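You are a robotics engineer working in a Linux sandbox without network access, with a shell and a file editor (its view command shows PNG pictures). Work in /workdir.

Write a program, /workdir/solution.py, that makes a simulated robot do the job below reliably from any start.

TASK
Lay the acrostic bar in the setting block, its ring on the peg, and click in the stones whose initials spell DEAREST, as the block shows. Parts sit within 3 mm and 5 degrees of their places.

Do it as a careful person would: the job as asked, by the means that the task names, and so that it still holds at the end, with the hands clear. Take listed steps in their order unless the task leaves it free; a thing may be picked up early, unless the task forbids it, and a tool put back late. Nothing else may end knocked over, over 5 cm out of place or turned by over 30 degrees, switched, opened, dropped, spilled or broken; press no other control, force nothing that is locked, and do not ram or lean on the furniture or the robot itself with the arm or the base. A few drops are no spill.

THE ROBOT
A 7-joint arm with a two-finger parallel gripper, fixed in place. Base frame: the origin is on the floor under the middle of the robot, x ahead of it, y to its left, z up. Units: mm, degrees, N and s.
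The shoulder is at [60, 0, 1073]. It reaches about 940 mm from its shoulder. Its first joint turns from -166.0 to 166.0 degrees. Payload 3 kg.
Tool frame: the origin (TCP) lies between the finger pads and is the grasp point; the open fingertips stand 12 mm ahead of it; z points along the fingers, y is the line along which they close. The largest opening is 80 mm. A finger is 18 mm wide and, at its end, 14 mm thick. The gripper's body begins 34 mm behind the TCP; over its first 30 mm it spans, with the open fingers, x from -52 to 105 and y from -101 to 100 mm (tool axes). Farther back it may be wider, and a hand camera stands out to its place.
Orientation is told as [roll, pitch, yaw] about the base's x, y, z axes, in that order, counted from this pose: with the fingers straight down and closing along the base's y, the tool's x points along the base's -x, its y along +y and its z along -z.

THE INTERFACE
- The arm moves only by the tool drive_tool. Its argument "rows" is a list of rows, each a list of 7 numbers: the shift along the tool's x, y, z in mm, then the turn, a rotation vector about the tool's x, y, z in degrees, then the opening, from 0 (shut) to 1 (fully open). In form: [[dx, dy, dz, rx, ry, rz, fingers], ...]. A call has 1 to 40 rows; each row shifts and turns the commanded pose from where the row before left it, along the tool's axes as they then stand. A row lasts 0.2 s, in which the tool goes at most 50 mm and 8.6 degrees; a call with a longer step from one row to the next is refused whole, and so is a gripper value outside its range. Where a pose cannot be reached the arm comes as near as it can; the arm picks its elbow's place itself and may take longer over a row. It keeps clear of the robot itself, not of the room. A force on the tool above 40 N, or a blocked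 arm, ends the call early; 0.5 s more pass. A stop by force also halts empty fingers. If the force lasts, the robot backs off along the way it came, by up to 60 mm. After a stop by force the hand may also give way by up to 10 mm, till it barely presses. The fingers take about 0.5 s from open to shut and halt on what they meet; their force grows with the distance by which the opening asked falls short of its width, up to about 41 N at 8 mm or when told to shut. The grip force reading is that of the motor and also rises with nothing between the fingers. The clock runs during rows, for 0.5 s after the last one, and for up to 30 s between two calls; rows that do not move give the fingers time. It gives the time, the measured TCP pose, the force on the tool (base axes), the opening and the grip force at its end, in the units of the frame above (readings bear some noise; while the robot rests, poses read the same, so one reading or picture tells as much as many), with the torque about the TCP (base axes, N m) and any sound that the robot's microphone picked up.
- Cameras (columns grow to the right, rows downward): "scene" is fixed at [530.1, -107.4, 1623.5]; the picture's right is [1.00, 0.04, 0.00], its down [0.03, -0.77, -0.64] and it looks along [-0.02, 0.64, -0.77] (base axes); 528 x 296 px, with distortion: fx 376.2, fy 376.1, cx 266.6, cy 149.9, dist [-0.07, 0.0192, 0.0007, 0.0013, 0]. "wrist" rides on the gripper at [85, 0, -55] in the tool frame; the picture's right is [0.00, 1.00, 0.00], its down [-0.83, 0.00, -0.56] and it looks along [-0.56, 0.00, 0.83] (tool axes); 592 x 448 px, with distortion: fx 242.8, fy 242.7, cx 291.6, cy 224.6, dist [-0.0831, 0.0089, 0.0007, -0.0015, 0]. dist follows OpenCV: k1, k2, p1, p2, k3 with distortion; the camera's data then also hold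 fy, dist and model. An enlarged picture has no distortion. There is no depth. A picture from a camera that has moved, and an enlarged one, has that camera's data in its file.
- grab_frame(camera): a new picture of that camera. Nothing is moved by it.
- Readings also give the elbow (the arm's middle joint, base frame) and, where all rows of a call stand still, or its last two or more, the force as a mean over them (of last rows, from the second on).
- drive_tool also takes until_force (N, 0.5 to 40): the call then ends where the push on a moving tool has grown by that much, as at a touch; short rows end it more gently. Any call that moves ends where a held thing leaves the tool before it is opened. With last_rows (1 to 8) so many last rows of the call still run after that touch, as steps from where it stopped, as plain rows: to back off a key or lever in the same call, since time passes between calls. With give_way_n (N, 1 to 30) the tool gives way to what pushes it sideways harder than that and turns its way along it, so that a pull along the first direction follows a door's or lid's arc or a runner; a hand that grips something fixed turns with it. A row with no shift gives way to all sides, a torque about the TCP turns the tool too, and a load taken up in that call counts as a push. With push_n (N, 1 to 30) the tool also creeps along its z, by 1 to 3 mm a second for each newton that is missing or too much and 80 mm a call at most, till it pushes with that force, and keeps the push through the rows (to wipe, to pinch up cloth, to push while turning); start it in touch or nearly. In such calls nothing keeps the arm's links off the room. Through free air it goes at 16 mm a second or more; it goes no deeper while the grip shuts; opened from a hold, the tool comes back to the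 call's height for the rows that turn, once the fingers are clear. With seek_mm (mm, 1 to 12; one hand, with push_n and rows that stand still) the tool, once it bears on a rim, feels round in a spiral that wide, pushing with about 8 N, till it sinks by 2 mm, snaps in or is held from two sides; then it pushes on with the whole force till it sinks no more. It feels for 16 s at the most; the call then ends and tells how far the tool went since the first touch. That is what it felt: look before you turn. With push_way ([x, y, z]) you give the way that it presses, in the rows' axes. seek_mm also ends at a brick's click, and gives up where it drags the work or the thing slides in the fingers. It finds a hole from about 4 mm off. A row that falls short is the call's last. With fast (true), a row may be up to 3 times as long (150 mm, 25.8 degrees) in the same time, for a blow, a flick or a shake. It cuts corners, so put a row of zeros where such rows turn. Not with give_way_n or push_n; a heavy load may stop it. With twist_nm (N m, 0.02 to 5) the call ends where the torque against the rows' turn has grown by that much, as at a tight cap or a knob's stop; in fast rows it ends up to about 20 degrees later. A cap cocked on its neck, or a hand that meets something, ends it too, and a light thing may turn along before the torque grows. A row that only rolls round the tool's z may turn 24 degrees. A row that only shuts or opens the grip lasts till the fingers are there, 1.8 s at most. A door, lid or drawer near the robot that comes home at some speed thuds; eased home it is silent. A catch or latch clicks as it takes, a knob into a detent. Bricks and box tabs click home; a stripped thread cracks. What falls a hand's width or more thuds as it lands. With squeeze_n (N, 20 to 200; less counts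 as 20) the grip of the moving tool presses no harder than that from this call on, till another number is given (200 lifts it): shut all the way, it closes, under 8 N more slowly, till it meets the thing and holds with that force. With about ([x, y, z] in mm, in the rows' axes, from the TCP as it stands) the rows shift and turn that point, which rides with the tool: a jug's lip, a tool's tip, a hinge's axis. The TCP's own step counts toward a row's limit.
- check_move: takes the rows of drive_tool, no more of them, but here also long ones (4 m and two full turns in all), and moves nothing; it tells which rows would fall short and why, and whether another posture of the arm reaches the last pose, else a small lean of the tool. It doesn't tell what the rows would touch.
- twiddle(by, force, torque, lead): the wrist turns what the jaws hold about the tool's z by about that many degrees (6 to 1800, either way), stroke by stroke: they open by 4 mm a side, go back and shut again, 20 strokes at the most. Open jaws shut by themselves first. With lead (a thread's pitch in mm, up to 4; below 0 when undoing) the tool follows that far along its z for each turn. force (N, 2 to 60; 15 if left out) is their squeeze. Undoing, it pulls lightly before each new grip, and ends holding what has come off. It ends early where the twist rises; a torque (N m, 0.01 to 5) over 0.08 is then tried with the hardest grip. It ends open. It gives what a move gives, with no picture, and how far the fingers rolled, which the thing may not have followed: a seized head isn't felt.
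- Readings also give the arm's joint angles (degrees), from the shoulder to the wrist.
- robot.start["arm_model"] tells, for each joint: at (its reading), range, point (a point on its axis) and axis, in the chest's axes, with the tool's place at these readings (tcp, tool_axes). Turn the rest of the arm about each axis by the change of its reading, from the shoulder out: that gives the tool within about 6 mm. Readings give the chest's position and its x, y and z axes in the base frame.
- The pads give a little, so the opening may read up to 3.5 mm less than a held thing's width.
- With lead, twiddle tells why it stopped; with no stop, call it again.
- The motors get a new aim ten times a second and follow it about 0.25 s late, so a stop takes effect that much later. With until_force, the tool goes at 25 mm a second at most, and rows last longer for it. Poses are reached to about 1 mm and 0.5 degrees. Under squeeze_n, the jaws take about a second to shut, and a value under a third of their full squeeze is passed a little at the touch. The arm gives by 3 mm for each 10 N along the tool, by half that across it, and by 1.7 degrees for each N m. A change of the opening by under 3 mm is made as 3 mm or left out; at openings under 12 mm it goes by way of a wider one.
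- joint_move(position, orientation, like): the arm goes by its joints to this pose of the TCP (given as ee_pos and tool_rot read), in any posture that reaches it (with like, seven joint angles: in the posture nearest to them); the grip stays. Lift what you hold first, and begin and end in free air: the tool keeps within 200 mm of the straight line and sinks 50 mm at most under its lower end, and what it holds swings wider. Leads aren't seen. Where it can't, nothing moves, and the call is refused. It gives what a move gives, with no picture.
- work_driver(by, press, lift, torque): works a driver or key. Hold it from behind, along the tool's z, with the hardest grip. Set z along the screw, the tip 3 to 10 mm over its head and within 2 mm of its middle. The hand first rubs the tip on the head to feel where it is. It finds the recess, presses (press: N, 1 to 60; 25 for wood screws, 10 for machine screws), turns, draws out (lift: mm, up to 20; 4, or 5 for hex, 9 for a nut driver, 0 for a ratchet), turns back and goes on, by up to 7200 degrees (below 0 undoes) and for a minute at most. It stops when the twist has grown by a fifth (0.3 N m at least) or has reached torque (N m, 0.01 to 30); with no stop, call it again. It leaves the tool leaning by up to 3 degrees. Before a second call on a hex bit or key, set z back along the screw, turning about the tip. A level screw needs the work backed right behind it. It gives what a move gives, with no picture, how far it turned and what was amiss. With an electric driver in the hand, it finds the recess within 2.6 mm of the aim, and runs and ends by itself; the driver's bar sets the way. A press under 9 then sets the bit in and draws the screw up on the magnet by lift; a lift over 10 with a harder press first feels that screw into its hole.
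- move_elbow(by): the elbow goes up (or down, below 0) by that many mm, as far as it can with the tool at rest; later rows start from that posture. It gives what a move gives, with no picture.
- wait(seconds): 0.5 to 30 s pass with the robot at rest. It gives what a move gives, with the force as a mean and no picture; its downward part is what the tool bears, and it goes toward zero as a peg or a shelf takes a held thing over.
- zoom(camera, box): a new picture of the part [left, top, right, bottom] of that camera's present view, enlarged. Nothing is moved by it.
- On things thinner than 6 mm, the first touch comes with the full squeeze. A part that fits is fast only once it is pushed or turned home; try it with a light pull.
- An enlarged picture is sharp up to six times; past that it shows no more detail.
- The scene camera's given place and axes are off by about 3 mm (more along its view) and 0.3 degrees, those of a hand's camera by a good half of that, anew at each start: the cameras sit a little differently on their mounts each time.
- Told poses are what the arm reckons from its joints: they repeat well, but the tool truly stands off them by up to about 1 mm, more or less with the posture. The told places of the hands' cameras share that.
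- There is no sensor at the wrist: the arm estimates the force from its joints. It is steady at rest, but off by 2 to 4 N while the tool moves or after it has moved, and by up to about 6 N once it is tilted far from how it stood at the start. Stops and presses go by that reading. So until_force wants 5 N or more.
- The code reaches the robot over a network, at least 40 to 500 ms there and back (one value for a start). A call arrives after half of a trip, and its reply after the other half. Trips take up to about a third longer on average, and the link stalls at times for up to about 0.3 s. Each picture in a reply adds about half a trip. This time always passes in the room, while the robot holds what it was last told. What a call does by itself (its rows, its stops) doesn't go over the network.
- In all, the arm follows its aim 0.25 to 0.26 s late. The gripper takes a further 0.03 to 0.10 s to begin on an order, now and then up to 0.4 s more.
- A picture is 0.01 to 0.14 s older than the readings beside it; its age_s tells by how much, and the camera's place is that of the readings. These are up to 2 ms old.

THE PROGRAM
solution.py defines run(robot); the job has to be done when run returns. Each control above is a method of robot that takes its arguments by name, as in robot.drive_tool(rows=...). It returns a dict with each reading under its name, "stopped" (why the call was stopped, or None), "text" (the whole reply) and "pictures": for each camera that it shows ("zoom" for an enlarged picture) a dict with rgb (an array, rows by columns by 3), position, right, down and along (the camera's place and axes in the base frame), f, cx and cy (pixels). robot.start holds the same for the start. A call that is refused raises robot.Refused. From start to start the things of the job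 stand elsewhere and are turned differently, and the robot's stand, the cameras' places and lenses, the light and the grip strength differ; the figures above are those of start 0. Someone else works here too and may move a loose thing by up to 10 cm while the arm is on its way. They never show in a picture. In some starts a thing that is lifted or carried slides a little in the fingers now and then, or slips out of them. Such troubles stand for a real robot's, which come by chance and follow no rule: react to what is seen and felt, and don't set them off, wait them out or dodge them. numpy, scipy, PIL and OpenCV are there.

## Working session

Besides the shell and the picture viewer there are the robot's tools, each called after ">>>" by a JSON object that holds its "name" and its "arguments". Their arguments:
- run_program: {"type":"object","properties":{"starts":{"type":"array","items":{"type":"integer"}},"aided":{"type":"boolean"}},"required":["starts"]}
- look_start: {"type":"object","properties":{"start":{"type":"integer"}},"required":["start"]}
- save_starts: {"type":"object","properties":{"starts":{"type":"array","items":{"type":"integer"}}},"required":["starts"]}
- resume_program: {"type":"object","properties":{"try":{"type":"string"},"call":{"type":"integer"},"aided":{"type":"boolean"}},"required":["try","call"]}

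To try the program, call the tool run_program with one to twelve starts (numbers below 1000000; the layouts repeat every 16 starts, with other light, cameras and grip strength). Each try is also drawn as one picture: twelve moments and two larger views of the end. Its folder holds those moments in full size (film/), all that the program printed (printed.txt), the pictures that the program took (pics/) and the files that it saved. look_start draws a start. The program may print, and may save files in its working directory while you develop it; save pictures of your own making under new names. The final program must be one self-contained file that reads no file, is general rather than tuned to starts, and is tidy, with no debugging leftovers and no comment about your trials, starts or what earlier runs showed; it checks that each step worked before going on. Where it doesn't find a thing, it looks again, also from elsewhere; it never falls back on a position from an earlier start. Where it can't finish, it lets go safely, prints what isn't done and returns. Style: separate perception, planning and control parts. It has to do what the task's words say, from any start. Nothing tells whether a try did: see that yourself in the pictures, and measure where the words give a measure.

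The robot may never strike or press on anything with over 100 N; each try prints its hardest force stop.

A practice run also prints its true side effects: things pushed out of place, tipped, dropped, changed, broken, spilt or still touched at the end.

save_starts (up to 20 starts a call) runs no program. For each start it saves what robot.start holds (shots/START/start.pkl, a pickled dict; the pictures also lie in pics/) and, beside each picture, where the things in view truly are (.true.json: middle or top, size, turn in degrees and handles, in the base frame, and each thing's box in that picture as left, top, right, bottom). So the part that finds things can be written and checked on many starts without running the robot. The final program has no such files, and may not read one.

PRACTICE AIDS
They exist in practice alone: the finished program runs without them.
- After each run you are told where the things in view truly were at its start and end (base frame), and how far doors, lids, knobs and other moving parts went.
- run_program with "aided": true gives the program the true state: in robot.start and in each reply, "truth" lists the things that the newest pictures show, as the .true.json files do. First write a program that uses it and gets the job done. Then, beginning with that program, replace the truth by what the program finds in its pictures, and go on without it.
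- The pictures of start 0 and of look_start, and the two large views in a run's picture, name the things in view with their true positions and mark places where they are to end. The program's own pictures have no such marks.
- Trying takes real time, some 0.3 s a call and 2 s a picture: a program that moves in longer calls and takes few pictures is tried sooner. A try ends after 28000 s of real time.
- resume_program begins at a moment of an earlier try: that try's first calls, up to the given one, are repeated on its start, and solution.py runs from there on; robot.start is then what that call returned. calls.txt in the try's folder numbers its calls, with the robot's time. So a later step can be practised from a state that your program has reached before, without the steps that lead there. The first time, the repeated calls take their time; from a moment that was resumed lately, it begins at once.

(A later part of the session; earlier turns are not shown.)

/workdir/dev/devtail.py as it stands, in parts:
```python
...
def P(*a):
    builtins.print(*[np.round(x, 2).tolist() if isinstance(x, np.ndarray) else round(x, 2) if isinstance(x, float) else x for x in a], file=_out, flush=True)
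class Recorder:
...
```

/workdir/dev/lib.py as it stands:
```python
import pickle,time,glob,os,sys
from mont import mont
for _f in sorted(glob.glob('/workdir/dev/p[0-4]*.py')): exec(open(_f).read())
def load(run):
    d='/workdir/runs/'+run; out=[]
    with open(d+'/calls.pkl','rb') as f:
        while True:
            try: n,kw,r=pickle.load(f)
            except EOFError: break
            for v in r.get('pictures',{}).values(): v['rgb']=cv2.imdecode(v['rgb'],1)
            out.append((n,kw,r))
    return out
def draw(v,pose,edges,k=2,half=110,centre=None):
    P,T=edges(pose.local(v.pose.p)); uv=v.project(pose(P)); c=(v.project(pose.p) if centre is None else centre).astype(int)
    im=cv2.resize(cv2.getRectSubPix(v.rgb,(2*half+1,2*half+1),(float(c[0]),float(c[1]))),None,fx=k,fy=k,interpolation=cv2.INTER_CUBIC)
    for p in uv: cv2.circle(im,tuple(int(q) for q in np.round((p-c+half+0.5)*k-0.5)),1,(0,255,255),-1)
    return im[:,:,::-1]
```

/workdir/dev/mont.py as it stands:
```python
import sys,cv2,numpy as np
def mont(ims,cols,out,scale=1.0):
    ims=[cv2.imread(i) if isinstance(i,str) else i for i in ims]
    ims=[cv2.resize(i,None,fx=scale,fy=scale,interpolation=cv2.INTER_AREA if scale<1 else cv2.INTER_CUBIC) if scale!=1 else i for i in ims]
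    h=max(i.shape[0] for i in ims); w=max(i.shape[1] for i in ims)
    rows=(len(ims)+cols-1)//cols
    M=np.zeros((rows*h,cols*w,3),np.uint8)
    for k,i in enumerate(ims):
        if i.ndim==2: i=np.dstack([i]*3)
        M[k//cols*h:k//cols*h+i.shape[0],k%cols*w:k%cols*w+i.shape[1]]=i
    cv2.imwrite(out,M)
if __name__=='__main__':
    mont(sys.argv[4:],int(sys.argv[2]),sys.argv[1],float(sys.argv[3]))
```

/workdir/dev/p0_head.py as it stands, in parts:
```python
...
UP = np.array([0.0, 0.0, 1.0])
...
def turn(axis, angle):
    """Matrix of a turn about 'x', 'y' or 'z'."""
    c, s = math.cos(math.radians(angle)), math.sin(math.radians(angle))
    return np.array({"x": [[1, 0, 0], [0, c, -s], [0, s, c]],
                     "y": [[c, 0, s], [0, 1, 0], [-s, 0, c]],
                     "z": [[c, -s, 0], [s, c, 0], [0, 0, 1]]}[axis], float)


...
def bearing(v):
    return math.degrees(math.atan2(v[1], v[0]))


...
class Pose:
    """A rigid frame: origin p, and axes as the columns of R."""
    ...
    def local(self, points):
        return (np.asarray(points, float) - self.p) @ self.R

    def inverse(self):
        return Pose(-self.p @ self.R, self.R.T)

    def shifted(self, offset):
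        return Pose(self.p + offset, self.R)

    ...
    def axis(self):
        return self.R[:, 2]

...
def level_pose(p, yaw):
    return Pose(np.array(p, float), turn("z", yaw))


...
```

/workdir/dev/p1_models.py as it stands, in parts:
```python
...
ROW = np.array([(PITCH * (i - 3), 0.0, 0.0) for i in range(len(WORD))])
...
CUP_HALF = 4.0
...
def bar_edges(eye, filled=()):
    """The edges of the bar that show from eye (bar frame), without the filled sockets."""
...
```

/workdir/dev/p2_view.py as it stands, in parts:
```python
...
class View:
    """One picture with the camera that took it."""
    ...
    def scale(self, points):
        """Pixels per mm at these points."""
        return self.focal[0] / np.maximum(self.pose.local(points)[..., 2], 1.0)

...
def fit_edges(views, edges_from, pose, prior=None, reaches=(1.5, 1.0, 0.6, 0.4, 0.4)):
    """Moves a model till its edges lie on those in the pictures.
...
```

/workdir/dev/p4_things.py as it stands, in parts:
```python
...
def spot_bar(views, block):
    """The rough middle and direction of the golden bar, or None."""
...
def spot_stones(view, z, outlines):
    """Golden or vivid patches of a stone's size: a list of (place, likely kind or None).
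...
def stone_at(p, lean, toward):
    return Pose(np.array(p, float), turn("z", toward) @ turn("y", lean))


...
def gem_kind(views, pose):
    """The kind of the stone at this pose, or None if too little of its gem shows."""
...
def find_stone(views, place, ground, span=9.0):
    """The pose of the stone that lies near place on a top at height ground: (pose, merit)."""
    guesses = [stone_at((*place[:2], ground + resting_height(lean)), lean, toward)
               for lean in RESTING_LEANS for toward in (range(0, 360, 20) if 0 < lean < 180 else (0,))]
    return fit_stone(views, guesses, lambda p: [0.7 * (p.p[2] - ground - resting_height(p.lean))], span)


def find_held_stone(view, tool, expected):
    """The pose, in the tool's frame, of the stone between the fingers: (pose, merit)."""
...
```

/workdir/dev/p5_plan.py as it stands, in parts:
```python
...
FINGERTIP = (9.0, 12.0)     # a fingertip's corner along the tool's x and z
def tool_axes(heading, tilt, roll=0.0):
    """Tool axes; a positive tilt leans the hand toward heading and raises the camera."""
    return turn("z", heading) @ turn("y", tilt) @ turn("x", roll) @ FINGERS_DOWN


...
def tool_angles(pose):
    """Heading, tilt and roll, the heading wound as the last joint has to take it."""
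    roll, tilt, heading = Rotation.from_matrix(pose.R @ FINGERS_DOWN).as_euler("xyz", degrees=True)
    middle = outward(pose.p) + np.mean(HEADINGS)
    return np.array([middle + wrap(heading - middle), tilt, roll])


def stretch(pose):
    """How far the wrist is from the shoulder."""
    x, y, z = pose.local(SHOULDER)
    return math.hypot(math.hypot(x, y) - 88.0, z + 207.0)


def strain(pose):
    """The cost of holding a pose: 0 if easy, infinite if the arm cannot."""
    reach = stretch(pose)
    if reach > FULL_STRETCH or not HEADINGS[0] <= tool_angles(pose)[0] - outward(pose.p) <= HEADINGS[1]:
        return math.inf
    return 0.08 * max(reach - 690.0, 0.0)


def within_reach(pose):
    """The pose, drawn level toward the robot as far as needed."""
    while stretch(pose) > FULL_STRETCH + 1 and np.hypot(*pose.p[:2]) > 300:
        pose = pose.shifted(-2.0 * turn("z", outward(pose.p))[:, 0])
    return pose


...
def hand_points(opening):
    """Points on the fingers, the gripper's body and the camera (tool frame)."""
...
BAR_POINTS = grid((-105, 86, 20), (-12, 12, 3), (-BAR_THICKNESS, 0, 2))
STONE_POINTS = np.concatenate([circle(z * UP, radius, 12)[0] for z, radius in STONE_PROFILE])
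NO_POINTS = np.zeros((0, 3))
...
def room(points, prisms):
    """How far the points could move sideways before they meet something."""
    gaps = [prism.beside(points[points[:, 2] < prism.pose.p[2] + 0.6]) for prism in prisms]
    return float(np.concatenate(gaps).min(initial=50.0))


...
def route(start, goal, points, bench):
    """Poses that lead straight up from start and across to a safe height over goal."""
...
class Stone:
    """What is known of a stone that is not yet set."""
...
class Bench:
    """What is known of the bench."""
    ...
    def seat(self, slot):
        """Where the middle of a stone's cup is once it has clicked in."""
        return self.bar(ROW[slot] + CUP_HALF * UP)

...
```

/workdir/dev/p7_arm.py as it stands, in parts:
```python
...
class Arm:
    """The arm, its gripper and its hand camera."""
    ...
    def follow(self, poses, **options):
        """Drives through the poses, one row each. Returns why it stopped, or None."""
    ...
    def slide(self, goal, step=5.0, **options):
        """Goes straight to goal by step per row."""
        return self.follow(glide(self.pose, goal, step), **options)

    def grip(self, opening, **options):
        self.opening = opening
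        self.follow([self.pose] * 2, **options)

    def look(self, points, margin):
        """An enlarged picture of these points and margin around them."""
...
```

View /workdir/tmp/m.png

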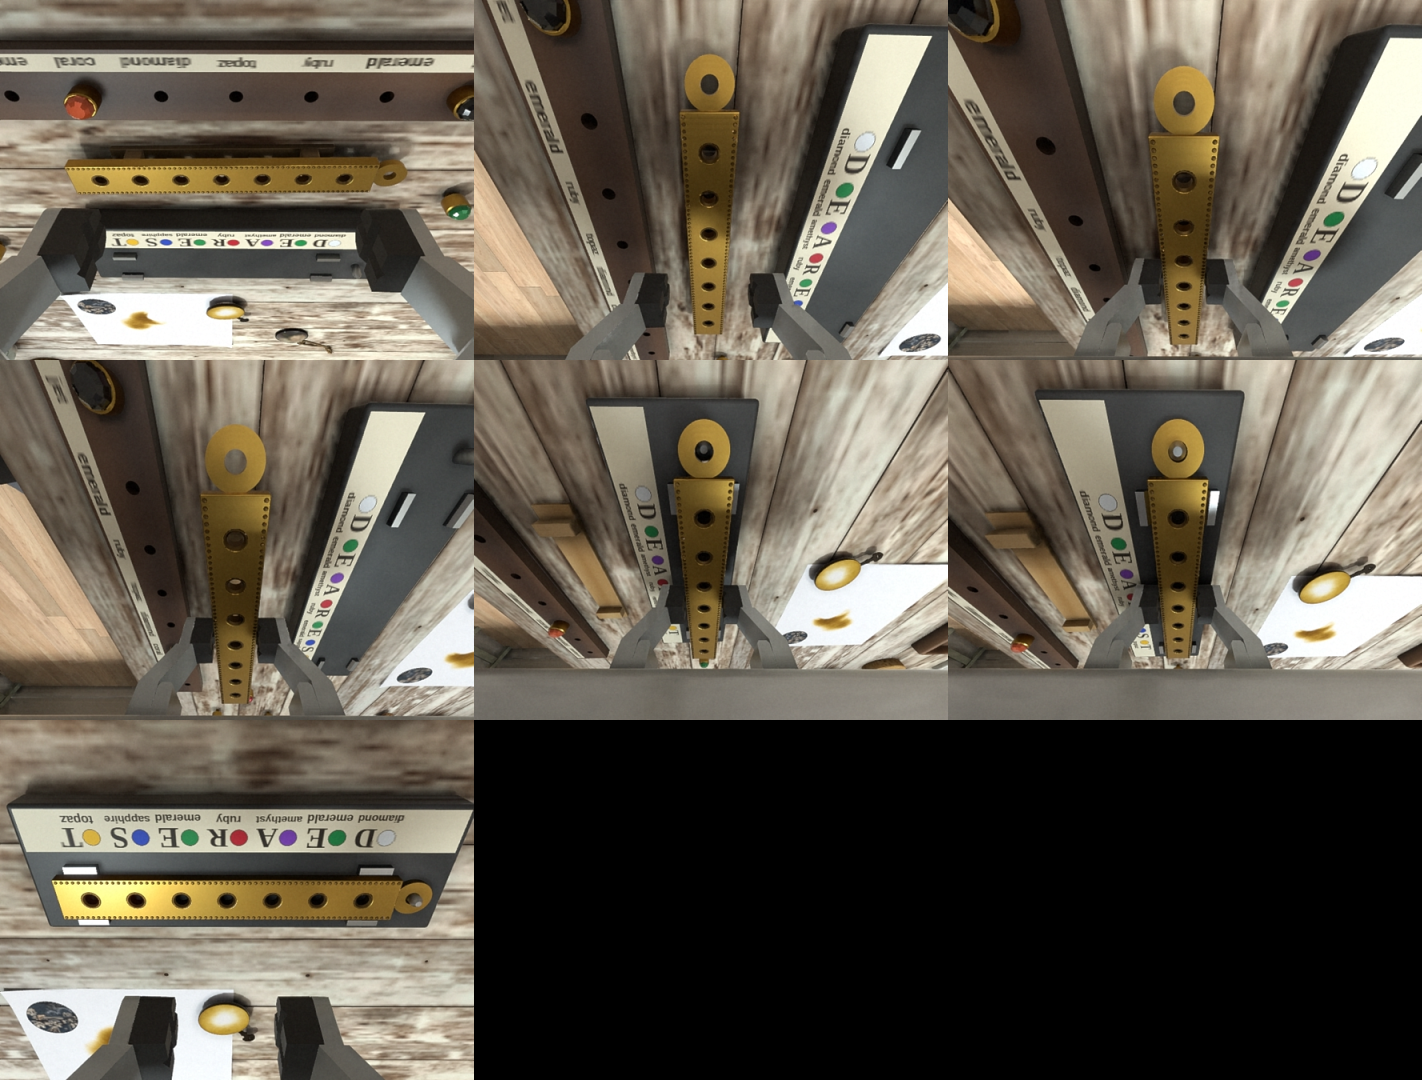

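```bash
cd /workdir/dev; tail -3 ../runs/007_start0/calls.txt | cut -c1-200; cat > p6_grasp.py <<'E'

# ======================================================================
# Planning: views, grasps and places
# ======================================================================

STONE_OPENING = 23.0    # to go down round a stone
RELEASE_OPENING = 19.0  # to let go of one between its neighbours


def view_pose(camera, target, distance, heading, tilt, dip=0.0):
    """The tool pose that shows target from distance, dip above the picture's middle."""
    axes = tool_axes(heading, tilt)
    sight = axes @ turn("y", -dip) @ camera.axis
    return within_reach(Pose(target - distance * sight - axes @ camera.p, axes))


def hold_for_setting(tilt):
    """Where a stone belongs between the pads if the hand is to set it at this tilt.

    The lowest corner of the fingers stays above the cup's bottom and near the stone's axis.
    """
    side, slope = math.copysign(1.0, tilt), math.radians(abs(tilt))
    along = np.clip(1.2 / max(math.tan(slope), 1e-3), 3.3, FINGERTIP[0])
    over = CUP_HALF - 1.0
    x = -FINGERTIP[0] + along * math.cos(slope) + over * math.sin(slope)
    z = FINGERTIP[1] + along * math.sin(slope) - over * math.cos(slope)
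    return Pose(np.array([side * x, 0.0, z]), tool_axes(0.0, tilt).T)


def ease(tool, opening, prisms):
    """How good a tool pose is for room and reach; minus infinity if it will not do."""
    cost = strain(tool)
    if cost == math.inf:
        return -math.inf
    gap = room(tool(hand_points(opening)), prisms)
    return min(gap, 4.5) - cost if gap > 1.0 else -math.inf


def best_setting(bench, slot, held, without=None):
    """The best tool pose that seats a stone held like this: (ease, pose)."""
    prisms = bench.prisms(without)
    tools = [level_pose(bench.seat(slot), bench.bar.yaw + yaw) @ held.inverse() for yaw in range(0, 360, 5)]
    return max(((ease(tool, RELEASE_OPENING, prisms), tool) for tool in tools), key=lambda pair: pair[0])
E
cat > e3.py <<'E'

def tr(robot,name,near=None):
    T=[t for t in robot.truth if name in t['name']]
    if near is not None: T.sort(key=lambda t:np.linalg.norm(np.array(t['centre'])-near))
    return (T[0]['centre'],T[0]['tilt']) if T else None
def run(robot):
    robot = Recorder(robot); P(list(robot.start.keys()), list(robot.start.get('pictures',{})))
    if 'wrist' not in robot.start.get('pictures',{}):
        robot.start=dict(robot.start,pictures=robot.grab_frame(camera='wrist')['pictures'])
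    arm = Arm(robot)
    mp,mR,bp,bR,rp,rR=pickle.load(open('/workdir/runs/007_start0/state.pkl','rb'))
    arm.mount=Pose(mp,mR); block=Pose(bp,bR); bench=Bench(block); bench.bar=level_pose(rp,bearing(rR[:,0])); bench.bar.p[2]=bp[2]+6
    bench.stand=level_pose((518,448,770.8),-45); bench.rest=level_pose((565,483,771.8),-44)
    def go(g,load=NO_POINTS): return arm.follow(route(arm.pose,g,np.concatenate([hand_points(arm.opening),load]),bench))
    for slot,place,name,tilt in ((0,(720,296),'diam',10),(1,(483,613),'emer',20),(2,(782,345),'amet',30)):
        st=Stone(stone_at((*place,bench.table+9),0,0)); held=hold_for_setting(tilt); prisms=bench.prisms()
        tools=[level_pose(st.pose.p,y)@held.inverse() for y in range(0,360,10)]
        e,tset=best_setting(bench,slot,held); P('set',e,tool_angles(tset),stretch(tset))
        g=max(tools,key=lambda t:ease(t,STONE_OPENING,prisms)-0.01*abs(tool_angles(t)[0]-tool_angles(tset)[0])); P('grasp',tool_angles(g),stretch(g))
        arm.opening=STONE_OPENING; go(g)
        v=arm.look(st.pose.p,24); p,m=find_stone([v],st.pose.p,bench.table); P('stone',p.p,p.lean,m,gem_kind([v],p),tr(robot,name,p.p))
        g=g.shifted(np.append((p.p-st.pose.p)[:2],0))
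        arm.slide(g.shifted(16*UP),8); arm.slide(g.shifted(8*UP),4,until_force=8); arm.slide(g,3,until_force=8); P('goal',g.p)
        v=arm.look(p.p,20)
        exp=arm.pose.inverse()@level_pose(g(held.p),tool_angles(g)[0])
        arm.grip(0.0); arm.slide(arm.pose.shifted(20*UP),8)
        v=arm.look(arm.pose(held.p),20); h,m=find_held_stone(v,arm.pose,exp); P('held',h.p,exp.p,held.p,(arm.pose@h).lean,m,arm.pose(h.p),tr(robot,name,arm.pose.p))
        h=Pose(h.p,held.R); e,tset=best_setting(bench,slot,h)
        go(tset,h(STONE_POINTS)); arm.slide(tset.shifted(12*UP),6)
        v=arm.look([arm.pose(h.p),bench.seat(slot)],32)
        h2,m=find_held_stone(v,arm.pose,h); P('held2',h2.p,(arm.pose@h2).lean,m,arm.pose(h2.p),tr(robot,name,arm.pose.p))
        b,sup=fit_edges([v],lambda eye:bar_edges(eye,range(slot+1)),bench.bar,lambda q:np.append(200*q.axis[:2],3*(q.p[2]-bench.bar.p[2]))); P('bar local',b(ROW[slot])-bench.bar(ROW[slot]),sup)
        arm.slide(tset.shifted(7*UP),2.5); P('goal',tset.p)
        arm.slide(tset.shifted(-4*UP),1.5,until_force=8); arm.look([arm.pose(h.p)],22); P(tr(robot,name,arm.pose.p))
        arm.slide(tset.shifted(-12*UP),1.0,until_force=25); arm.look([arm.pose(h.p)],22); P(tr(robot,name,arm.pose.p))
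        robot.wait(seconds=1)
        arm.grip(RELEASE_OPENING); arm.slide(arm.pose.shifted(25*UP),8); v=arm.look([bench.seat(slot)],25); P(tr(robot,name,arm.pose.p))
        bench.filled.add(slot)
E
./build.sh p0_head.py p1_models.py p2_view.py p3_block.py p4_things.py p5_plan.py p6_grasp.py p7_arm.py devtail.py e3.py
```

```text
45 68.8 s drive_tool
46 72.5 s drive_tool
47 72.8 s zoom
```

>>> {"name": "resume_program", "arguments": {"try": "007_start0", "call": 47, "aided": true}}

```text
start 0: the program ran to its end; ended at 182 s after 64 calls; force stops 0; side effects: none; picture: runs/008_start0/film.png
truly, at the start (base frame, mm): acrostic bar middle [558.0, 490.0, 774.0], turned -44.0 degrees; sapphire stone middle [367.0, 632.0, 769.0], turned 108.0 degrees; emerald stone middle [483.0, 613.0, 769.0], turned 119.0 degrees; ruby stone middle [695.0, 380.0, 769.0], turned 138.0 degrees; topaz stone middle [406.0, 702.0, 769.0], turned 84.0 degrees; diamond stone middle [720.0, 296.0, 769.0], turned 155.0 degrees; emerald stone middle [759.0, 426.0, 769.0], turned 170.0 degrees; amethyst stone middle [782.0, 345.0, 769.0], turned 49.0 degrees
truly, at the end (base frame, mm): acrostic bar middle [626.0, 559.0, 781.0], turned -45.0 degrees; sapphire stone middle [367.0, 632.0, 769.0], turned 108.0 degrees; emerald stone middle [600.0, 585.0, 788.0], turned 119.0 degrees; ruby stone middle [695.0, 380.0, 769.0], turned 138.0 degrees; diamond stone middle [583.0, 601.0, 788.0], turned -79.0 degrees; emerald stone middle [759.0, 426.0, 769.0], turned 170.0 degrees; amethyst stone middle [616.0, 569.0, 788.0], turned 44.0 degrees; setting block middle [619.0, 548.0, 773.0], turned -45.0 degrees; bar rest middle [565.0, 483.0, 765.0], turned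 -44.0 degrees; ochre-inked charm middle [717.0, 642.0, 764.0], turned -7.0 degrees; stone stand middle [518.0, 448.0, 765.0], turned -45.0 degrees; jet stone middle [445.0, 528.0, 774.0], turned -45.0 degrees; coral stone middle [573.0, 400.0, 774.0], turned -45.0 degrees; ink-stained scrap paper middle [804.0, 614.0, 760.0], its own corners [[694.0, 621.0, 760.0], [811.0, 503.0, 763.0], [915.0, 606.0, 760.0], [798.0, 724.0, 763.0]], 100% lying open; navy backing disc middle [815.0, 546.0, 760.0], turned -45.0 degrees; finished flower charm middle [723.0, 752.0, 764.0], turned -17.0 degrees
truly, parts that move: punch drawer slides from 0 (shut) to 135 (open) mm: 0 at the start, 0 to 0 on the way, 0 at the end; punch lever turns from -18 (shut) to 8 (open) degrees: -18 at the start, -18 to -18 on the way, -18 at the end
```

```bash
cd /workdir/runs/008_start0; cut -c1-420 out.txt | grep -v ' zoom$' | tail -75;  cd pics; python3 ../../../dev/mont.py /workdir/tmp/m.png 4 0.6 $(ls *zoom.png | tail -21)
```

```text
set 4.5 [185.06, 10.0, 0.0] 688.53
grasp [190.0, 10.0, 0.0] 610.62
 #2 23  [720.2, 296.2, 815.5] [0.0, 10.0, -169.9] w 23.2 0.1 F [0.0, -0.6, -0.7] t 79.2 
stone [719.59, 295.93, 770.04] 2.56 0.52 diamond ([720.0, 296.0, 769.0], 0)
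 #4 3  [719.5, 295.8, 797.1] [0.0, 10.0, -170.0] w 23.2 0.1 F [-1.2, 0.2, -0.1] t 81.4 
 #5 3 {'until_force': 8} [719.3, 296.2, 788.0] [0.0, 10.0, -170.0] w 23.2 0.1 F [-0.8, -0.8, -0.3] t 82.9 
 #6 3 {'until_force': 8} [719.4, 295.2, 780.2] [0.0, 10.0, -170.0] w 23.2 0.1 F [-1.4, -1.5, 0.4] t 84.4 
goal [719.56, 295.92, 780.24]
 #8 2  [719.5, 295.1, 780.0] [0.0, 10.0, -170.0] w 13.3 41.3 F [-1.0, -1.9, 2.1] t 86.5 
 #9 3  [719.9, 295.7, 799.3] [0.0, 10.0, -170.0] w 13.3 41.1 F [-1.0, -0.8, -1.4] t 88.0 
held [-1.52, 0.03, 9.4] [-1.49, -0.68, 10.23] [-1.78, 0.0, 10.23] 2.05 0.52 [720.04, 295.69, 789.77] ([720.0, 296.0, 788.0], 0)
 #11 37  [583.1, 600.3, 822.2] [0.2, 9.8, -44.7] w 13.3 41.0 F [0.0, -1.1, 0.4] t 97.1 
 #12 2  [583.2, 600.6, 810.6] [-0.2, 10.1, -45.2] w 13.3 41.3 F [-1.3, -0.5, -0.1] t 98.3 
held2 [-1.21, 0.04, 9.24] 1.7 0.52 [582.9, 600.91, 801.3] ([583.0, 601.0, 799.0], 0)
bar local [-0.08, -0.01, 0.01] 0.53
 #14 3  [583.1, 600.4, 804.7] [-0.2, 10.1, -45.2] w 13.3 40.9 F [-1.5, -0.7, -0.1] t 100.4 
goal [583.47, 600.53, 798.39]
 #15 7 {'until_force': 8} [583.9, 601.1, 800.8] [0.0, 10.0, -44.6] w 13.3 41.3 F [-2.2, -1.0, 1.3] t 102.8 ["stopped in row 7: the force on the tool changed by as much as was asked; the commanded pose now lies on the row's line, as far along as the tool got"]
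([584.0, 601.0, 789.0], 0)
 #17 15 {'until_force': 25} [583.9, 601.3, 799.4] [0.1, 10.0, -44.6] w 13.3 41.0 F [-4.2, -3.3, 4.6] t 107.6 ['heard: snap', "stopped in row 15: the force on the tool changed by as much as was asked; the commanded pose now lies on the row's line, as far along as the tool got"]
([584.0, 602.0, 788.0], 0)
 #19 0 {'seconds': 1} [583.9, 601.3, 799.4] [0.1, 10.0, -44.6] w 13.3 40.8 F [-4.0, -2.9, 4.3] t 110.0 
 #20 2  [583.9, 600.1, 798.2] [0.1, 10.0, -44.6] w 19.5 0.1 F [-2.0, -0.9, 0.4] t 111.4 
 #21 4  [584.0, 600.2, 823.9] [0.1, 10.0, -44.6] w 19.5 0.0 F [-1.0, -0.2, -0.1] t 113.1 
([584.0, 602.0, 788.0], 0)
set 4.5 [160.06, 20.0, 0.0] 689.11
grasp [160.0, 20.0, 0.0] 650.37
 #23 31  [483.9, 613.1, 817.4] [0.1, 19.9, 160.0] w 23.2 0.0 F [1.1, 0.4, 0.3] t 120.8 
stone [483.21, 613.05, 769.84] 2.36 0.55 emerald ([483.0, 613.0, 769.0], 0)
 #25 3  [483.9, 613.5, 797.2] [0.0, 19.8, 159.7] w 23.2 0.0 F [-1.7, 2.0, 0.4] t 122.9 
 #26 3 {'until_force': 8} [484.7, 612.0, 788.4] [-0.1, 20.2, 160.2] w 23.2 0.0 F [-1.3, 0.3, 0.6] t 124.4 
 #27 3 {'until_force': 8} [484.4, 613.2, 781.6] [-0.1, 20.2, 159.7] w 23.2 0.0 F [-2.4, 0.8, 1.9] t 125.9 
goal [484.2, 612.69, 781.22]
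 #29 2  [484.5, 613.3, 781.9] [-0.1, 20.2, 159.7] w 13.0 40.9 F [-2.4, 0.6, 1.9] t 127.9 
 #30 3  [484.6, 613.1, 801.3] [-0.1, 20.2, 159.7] w 13.0 40.7 F [-0.6, 0.6, 1.0] t 129.3 
held [-5.57, -0.14, 10.5] [-5.05, 0.57, 10.64] [-4.87, 0.0, 10.31] 2.77 0.48 [483.16, 613.8, 789.52] ([483.0, 614.0, 788.0], 1)
 #32 7  [601.5, 583.8, 826.1] [0.0, 20.0, 160.4] w 13.0 40.6 F [-1.1, 0.1, 0.4] t 132.2 
 #33 3  [601.1, 583.8, 812.4] [0.1, 20.0, 159.8] w 13.0 41.3 F [-1.5, -2.0, 0.2] t 133.8 
held2 [-5.38, 0.05, 10.91] 3.01 0.54 [599.84, 584.19, 800.31] ([600.0, 585.0, 800.0], 0)
bar local [0.84, 0.07, -0.04] 0.53
 #35 2  [601.2, 583.8, 807.2] [0.1, 20.0, 160.3] w 13.0 42.0 F [-1.3, -0.5, 0.6] t 135.7 
goal [601.17, 583.71, 800.64]
 #36 8 {'until_force': 8} [600.8, 584.8, 801.9] [-0.3, 20.2, 159.7] w 13.0 40.4 F [-0.1, -0.7, 7.8] t 138.2 
([600.0, 586.0, 789.0], 0)
 #38 14 {'until_force': 25} [601.2, 584.4, 800.4] [-0.4, 20.0, 160.1] w 13.0 41.4 F [-4.9, -8.0, 26.0] t 142.5 ['heard: snap']
([600.0, 585.0, 788.0], 0)
 #40 0 {'seconds': 1} [601.2, 584.5, 800.4] [-0.4, 20.0, 160.1] w 13.0 41.0 F [-4.6, -7.5, 26.0] t 145.0 
 #41 2  [601.0, 584.6, 800.3] [-0.4, 20.0, 160.1] w 18.9 0.1 F [0.4, -0.8, 0.2] t 147.3 
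 #42 4  [600.2, 582.1, 808.6] [0.3, 19.7, 160.3] w 18.9 0.0 F [-0.3, -0.4, 0.7] t 148.9 
([599.0, 585.0, 788.0], 0)
set 4.5 [155.06, 30.0, 0.0] 686.17
grasp [160.0, 30.0, 0.0] 661.11
 #44 11  [780.0, 346.1, 818.1] [-0.4, 29.8, 159.6] w 22.9 0.1 F [-1.3, -0.9, 0.0] t 152.5 
stone [781.25, 344.83, 769.78] 0.8 0.68 amethyst ([782.0, 345.0, 769.0], 0)
 #46 3  [780.1, 345.0, 797.3] [0.2, 30.1, 160.3] w 22.9 0.0 F [0.8, -0.7, 0.5] t 154.7 
 #47 2 {'until_force': 8} [779.8, 345.1, 790.1] [0.2, 30.1, 160.3] w 22.9 0.0 F [0.5, -0.3, 0.3] t 156.0 
 #48 3 {'until_force': 8} [779.8, 345.6, 781.5] [0.1, 30.1, 159.8] w 22.9 0.1 F [0.3, -0.2, 0.8] t 157.4 
goal [779.83, 345.35, 781.76]
 #50 2  [779.7, 345.2, 781.3] [-0.2, 30.0, 159.6] w 12.7 40.6 F [0.7, 0.7, 0.8] t 159.4 
 #51 3  [779.7, 345.2, 801.1] [-0.2, 29.9, 159.6] w 12.7 41.2 F [0.4, -0.4, 0.1] t 160.9 
held [-4.65, -0.03, 11.16] [-4.43, 0.2, 10.88] [-4.64, 0.0, 11.05] 2.98 0.41 [781.16, 344.73, 789.1] ([782.0, 345.0, 789.0], 1)
 #53 11  [613.7, 569.7, 825.9] [0.0, 30.1, 155.4] w 12.7 40.8 F [0.2, -2.0, 0.2] t 164.7 
 #54 3  [615.3, 568.6, 812.8] [0.0, 30.1, 154.9] w 12.7 41.2 F [0.5, -1.6, 1.3] t 166.2 
held2 [-4.61, 0.11, 11.67] 3.15 0.48 [616.94, 567.71, 800.39] ([617.0, 568.0, 800.0], 0)
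bar local [-0.34, 0.05, -0.0] 0.54
 #56 3  [614.9, 568.0, 807.9] [0.0, 30.1, 154.8] w 12.7 40.8 F [0.6, -1.7, 1.4] t 168.3 
goal [614.54, 568.78, 800.86]
 #57 8 {'until_force': 8} [614.7, 569.4, 801.9] [-0.1, 30.1, 155.1] w 12.7 41.1 F [-1.3, -3.6, 7.9] t 170.7 
([616.0, 569.0, 789.0], 0)
 #59 14 {'until_force': 25} [614.3, 569.8, 799.9] [-0.1, 30.4, 155.0] w 13.0 41.2 F [-8.0, -13.3, 28.2] t 175.0 ['heard: snap']
([616.0, 569.0, 788.0], 0)
 #61 0 {'seconds': 1} [614.3, 569.8, 799.8] [-0.1, 30.4, 155.0] w 13.0 41.1 F [-8.1, -13.0, 28.1] t 177.4 
 #62 2  [614.1, 569.8, 799.8] [0.1, 30.3, 155.0] w 18.9 0.0 F [-1.4, -2.4, 0.1] t 180.2 
 #63 4  [613.6, 569.4, 808.0] [0.3, 29.9, 155.2] w 18.9 0.1 F [-1.3, -0.9, 0.3] t 181.8 
([616.0, 569.0, 788.0], 0)
```

View /workdir/tmp/m.png

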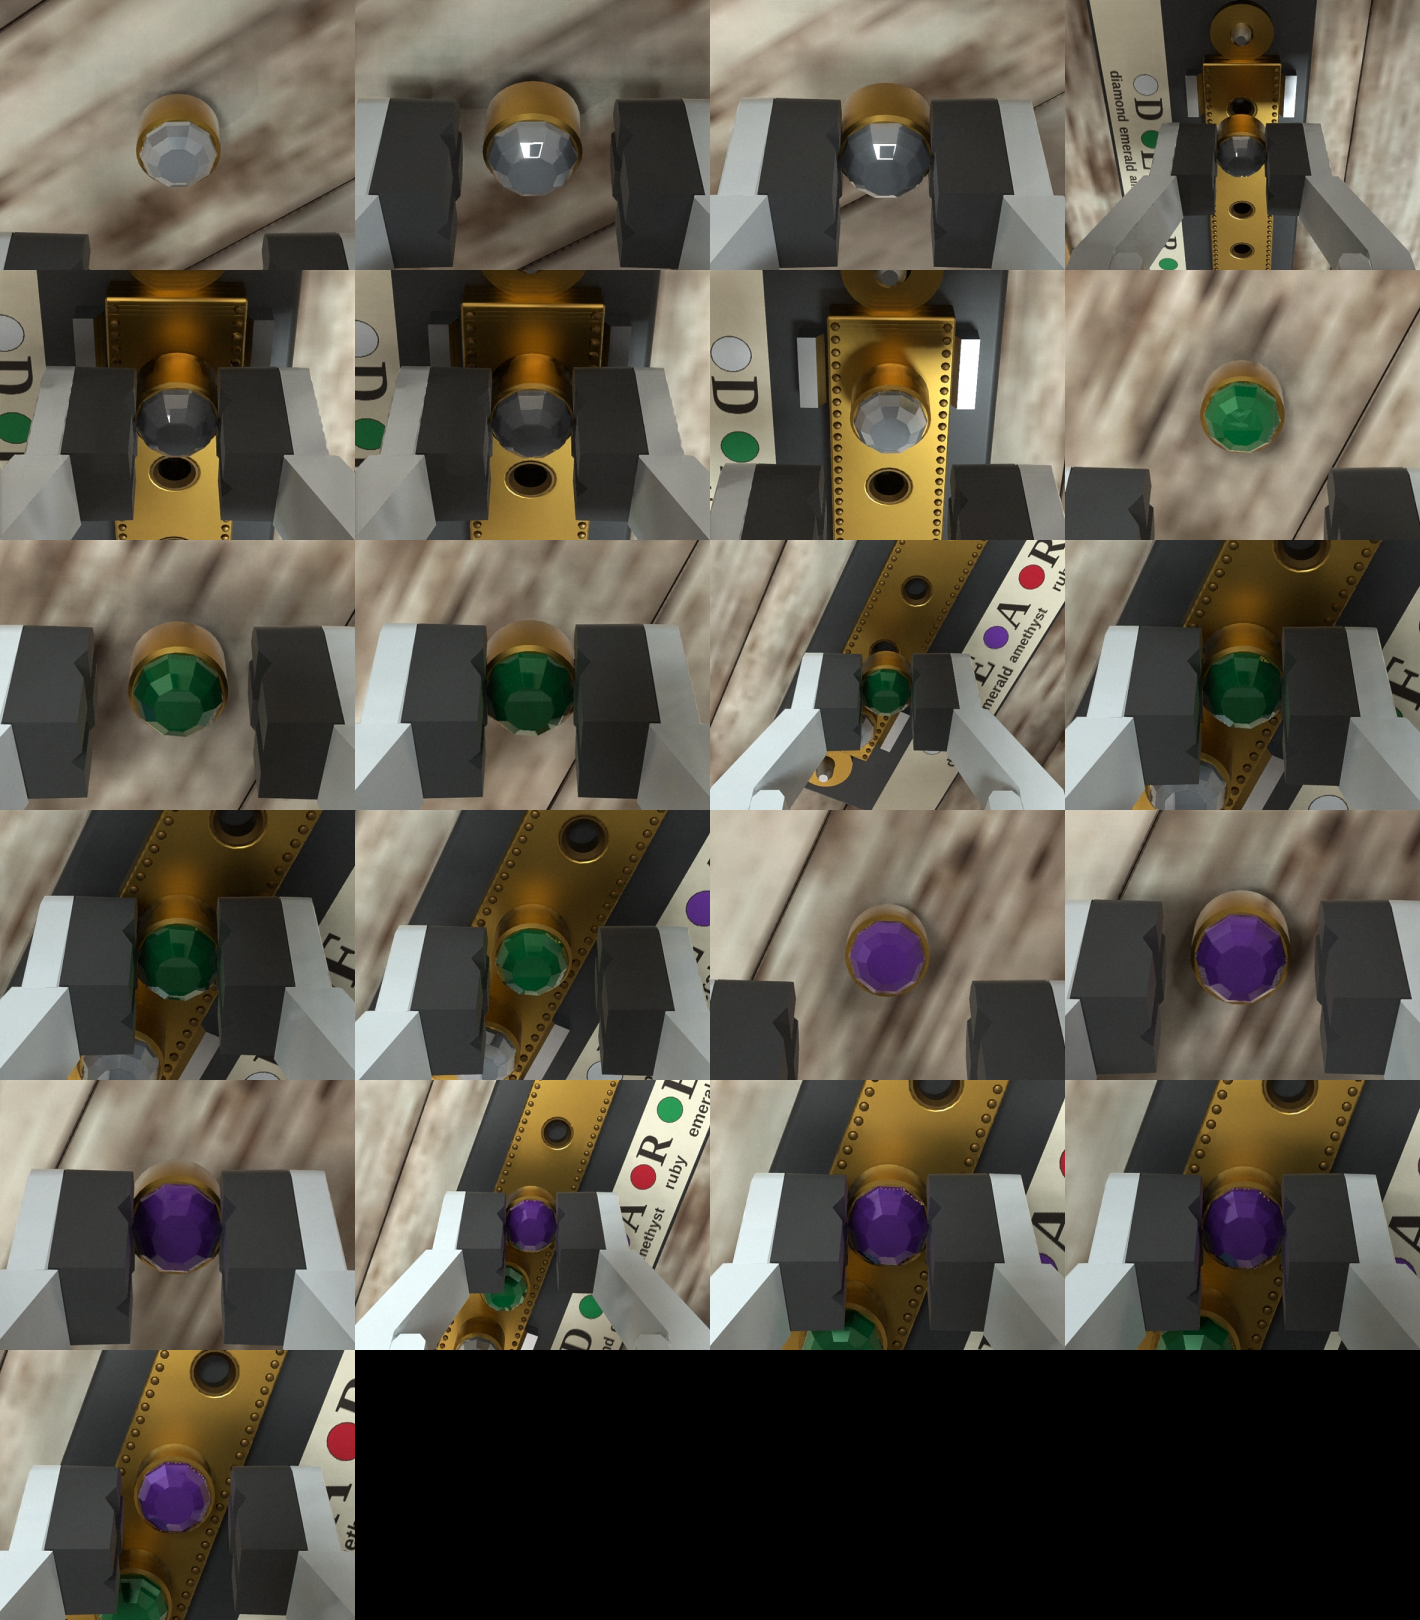

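```bash
cd /workdir/dev; sed -i 's/p\[0-4\]/p[0-6]/' lib.py; cat > a9.py <<'E'
from lib import *
import json
for s in range(16):
    d=pickle.load(open(f'/workdir/shots/{s}/start.pkl','rb'))
    T=json.load(open(f'/workdir/shots/{s}/pics/000_scene.true.json'))['things']
    v=View(d['pictures']['scene']); 
    print(s,[(t['name'][:7],t['centre'][:2],t['yaw']) for t in T if 'stone' not in t['name']])
E
python3 a9.py; grep -h "^mount" ../runs/006*/out.txt; ls ../tmp | head -80
```

```text
0 [('acrosti', [558.0, 490.0], -44.0)]
1 [('acrosti', [555.0, 511.0], -46.0), ('bar res', [562.0, 504.0], -46.0)]
2 [('acrosti', [621.0, 433.0], -51.0), ('bar res', [627.0, 426.0], -51.0)]
3 [('acrosti', [631.0, 475.0], -44.0), ('bar res', [638.0, 469.0], -44.0), ('setting', [689.0, 548.0], -45.0)]
4 [('acrosti', [377.0, 536.0], -44.0)]
5 [('acrosti', [540.0, 388.0], -44.0), ('bar res', [547.0, 381.0], -44.0), ('setting', [583.0, 442.0], -45.0)]
6 [('acrosti', [603.0, 434.0], -43.0), ('bar res', [610.0, 428.0], -43.0)]
7 [('acrosti', [570.0, 573.0], -47.0)]
8 [('acrosti', [496.0, 579.0], -46.0), ('bar res', [503.0, 572.0], -46.0)]
9 [('acrosti', [550.0, 505.0], -37.0), ('bar res', [558.0, 500.0], -37.0)]
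10 [('acrosti', [524.0, 381.0], -46.0), ('bar res', [531.0, 374.0], -46.0), ('setting', [548.0, 478.0], -45.0)]
11 [('acrosti', [586.0, 467.0], -51.0), ('bar res', [592.0, 459.0], -51.0)]
12 [('acrosti', [753.0, -154.0], -88.0)]
13 [('acrosti', [418.0, 587.0], -44.0)]
14 [('acrosti', [482.0, 505.0], -46.0)]
15 [('acrosti', [497.0, 503.0], -47.0), ('bar res', [503.0, 496.0], -47.0), ('setting', [548.0, 548.0], -45.0)]
mount [0.0, 0.0, -0.0] [0.01, 0.01, 0.01] [606.48, 532.85, 780.66] -45.11 0.04
mount [0.34, 0.31, 0.12] [-0.0, 0.06, 0.05] [805.66, -152.82, 777.06] -89.64 0.11
mount [1.13, -0.11, -0.49] [-0.06, -0.1, 0.3] [676.34, 462.66, 778.55] -45.27 0.16
mount [0.3, -0.12, 0.96] [0.13, 0.1, 0.11] [605.53, 604.17, 779.33] -45.12 0.11
cal0.01.pkl
cal100.pkl
m.png
m2.png
scenes0.png
scenes1.png
```

```bash
cd /workdir/dev; grep -E "sight|mount|stretch" ../runs/006_start1/out.txt | head -16; cat > a9.py <<'E'
from lib import *
for name,o in (('3',(701.8,552.3)),('7',(631.3,622.9)),('0',(631.6,551.9))):
  for lim in (711,716):
    out=[]
    for flip in (0,180):
      for gx in (-45,-20,0):
        for tilt in (-15,0,15,30,40):
            R=tool_axes(flip,tilt); low=9*abs(math.sin(math.radians(tilt)))+12*math.cos(math.radians(tilt))
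            held=Pose(np.array([gx,0,-5+low]),R).inverse()
            for roll in range(0,40):
                g=level_pose((*o,784),-45)@Pose(np.zeros(3),turn('x',roll))@held.inverse()
                lo=g(np.concatenate([hand_points(30.0),held(BAR_POINTS)]))[:,2].min(); g=g.shifted((778-lo)*UP)
                if stretch(g)<lim: break
            out.append((roll,flip,gx,tilt))
    print(name,lim,sorted(out)[:8],[x for x in out if x[3]==0 and x[2]==-20])
E
python3 a9.py
```

```text
stretch 536.36 [576.69, 508.61, 943.49]
sight None
stretch 548.57 [576.38, 508.38, 833.49]
sight None
stretch 664.53 [618.94, 550.3, 823.95]
sight None
stretch 577.69 [533.21, 536.36, 859.98]
sight None
stretch 678.55 [595.67, 544.41, 862.04]
sight None
stretch 642.35 [601.18, 525.54, 869.43]
sight None
stretch 638.5 [549.86, 536.51, 865.03]
sight (array([607.23, 532.83, 779.94]), -45.35, 0.5)
mount [0.0, 0.0, -0.0] [0.01, 0.01, 0.01] [606.48, 532.85, 780.66] -45.11 0.04
stretch 602.27 [410.65, 662.13, 972.53]
3 711 [(16, 0, -45, -15), (16, 0, -45, 0), (16, 0, -20, -15), (16, 0, -20, 0), (16, 0, 0, -15), (16, 0, 0, 0), (16, 180, -45, 0), (16, 180, -45, 15)] [(16, 0, -20, 0), (16, 180, -20, 0)]
3 716 [(14, 0, -45, -15), (14, 0, -45, 0), (14, 0, -20, -15), (14, 0, -20, 0), (14, 0, 0, -15), (14, 180, -45, 0), (14, 180, -45, 15), (14, 180, -20, 0)] [(14, 0, -20, 0), (14, 180, -20, 0)]
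7 711 [(16, 0, -45, 15), (16, 0, -20, 0), (16, 0, -20, 15), (16, 0, 0, 0), (16, 0, 0, 15), (16, 180, -45, -15), (16, 180, -20, -15), (16, 180, -20, 0)] [(16, 0, -20, 0), (16, 180, -20, 0)]
7 716 [(14, 0, -20, 0), (14, 0, -20, 15), (14, 0, 0, 0), (14, 0, 0, 15), (14, 180, -20, -15), (14, 180, -20, 0), (14, 180, 0, -15), (14, 180, 0, 0)] [(14, 0, -20, 0), (14, 180, -20, 0)]
0 711 [(0, 0, -20, 0), (0, 0, 0, 0), (0, 180, -20, 0), (0, 180, 0, 0), (1, 0, -45, 0), (1, 0, -45, 15), (1, 0, -20, -15), (1, 0, -20, 15)] [(0, 0, -20, 0), (0, 180, -20, 0)]
0 716 [(0, 0, -45, -15), (0, 0, -45, 0), (0, 0, -45, 15), (0, 0, -20, -15), (0, 0, -20, 0), (0, 0, -20, 15), (0, 0, 0, -15), (0, 0, 0, 0)] [(0, 0, -20, 0), (0, 180, -20, 0)]
```

```bash
cd /workdir/dev; cat > a10.py <<'E'
from lib import *
def corners(pose,lo,hi): return pose(list(itertools.product(*zip(lo,hi))))
C=load('007_start0'); mp,mR,bp,bR,rp,rR=pickle.load(open('/workdir/runs/007_start0/state.pkl','rb'))
M=Pose(mp,mR); B=Pose(bp,bR); T=C[0][2]['truth']
V=[View(r['pictures']['zoom'],M) for n,kw,r in C[16:28] if n=='zoom']
bar=spot_bar(V,B)
outl=[corners(B,(-80,-6,0),(80,6,0)),corners(bar,(-100,-15,-6),(100,15,0))]
for v in V:
    o=[]
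    for p,k in spot_stones(v,B.p[2]-8,outl):
        th=min(T,key=lambda t:np.linalg.norm(t['centre'][:2]-p[:2])); d=np.linalg.norm(th['centre'][:2]-p[:2])
        o.append(f"{th['name'][:4]}:{str(k)[:4]}:{d:.0f}" if d<10 else f'?{str(k)[:4]}{np.round(B.local(p)[:2])}')
    print('  ',*o, v.scale(B.p))
mont([v.rgb[:,:,::-1] for v in V[1::2]+V[0::2]]+[(255*v.gold).astype(np.uint8) for v in V[0::2]],4,'../tmp/m.png',0.6)
E
python3 a10.py
```

```text
   sapp:sapp:2 emer:emer:1 topa:None:3 1.6686809392938289
   sapp:sapp:1 emer:emer:1 topa:None:2 2.245609399690916
   ?None[-109. -120.] emer:emer:1 1.6667171732164383
   ?None[-109. -118.] emer:emer:1 ?None[  6. 141.] ?None[ 82. 178.] 2.2400745174086163
   ?None[  71. -120.] ruby:ruby:2 amet:None:8 1.664372725470079
   ruby:ruby:2 emer:emer:2 ?None[  9. 141.] ?None[102. 172.] 2.248491976331588
   ruby:ruby:2 amet:amet:6 1.6700900510171437
   diam:None:7 ruby:ruby:2 amet:None:8 amet:amet:3 emer:emer:2 2.2446320263678374
```

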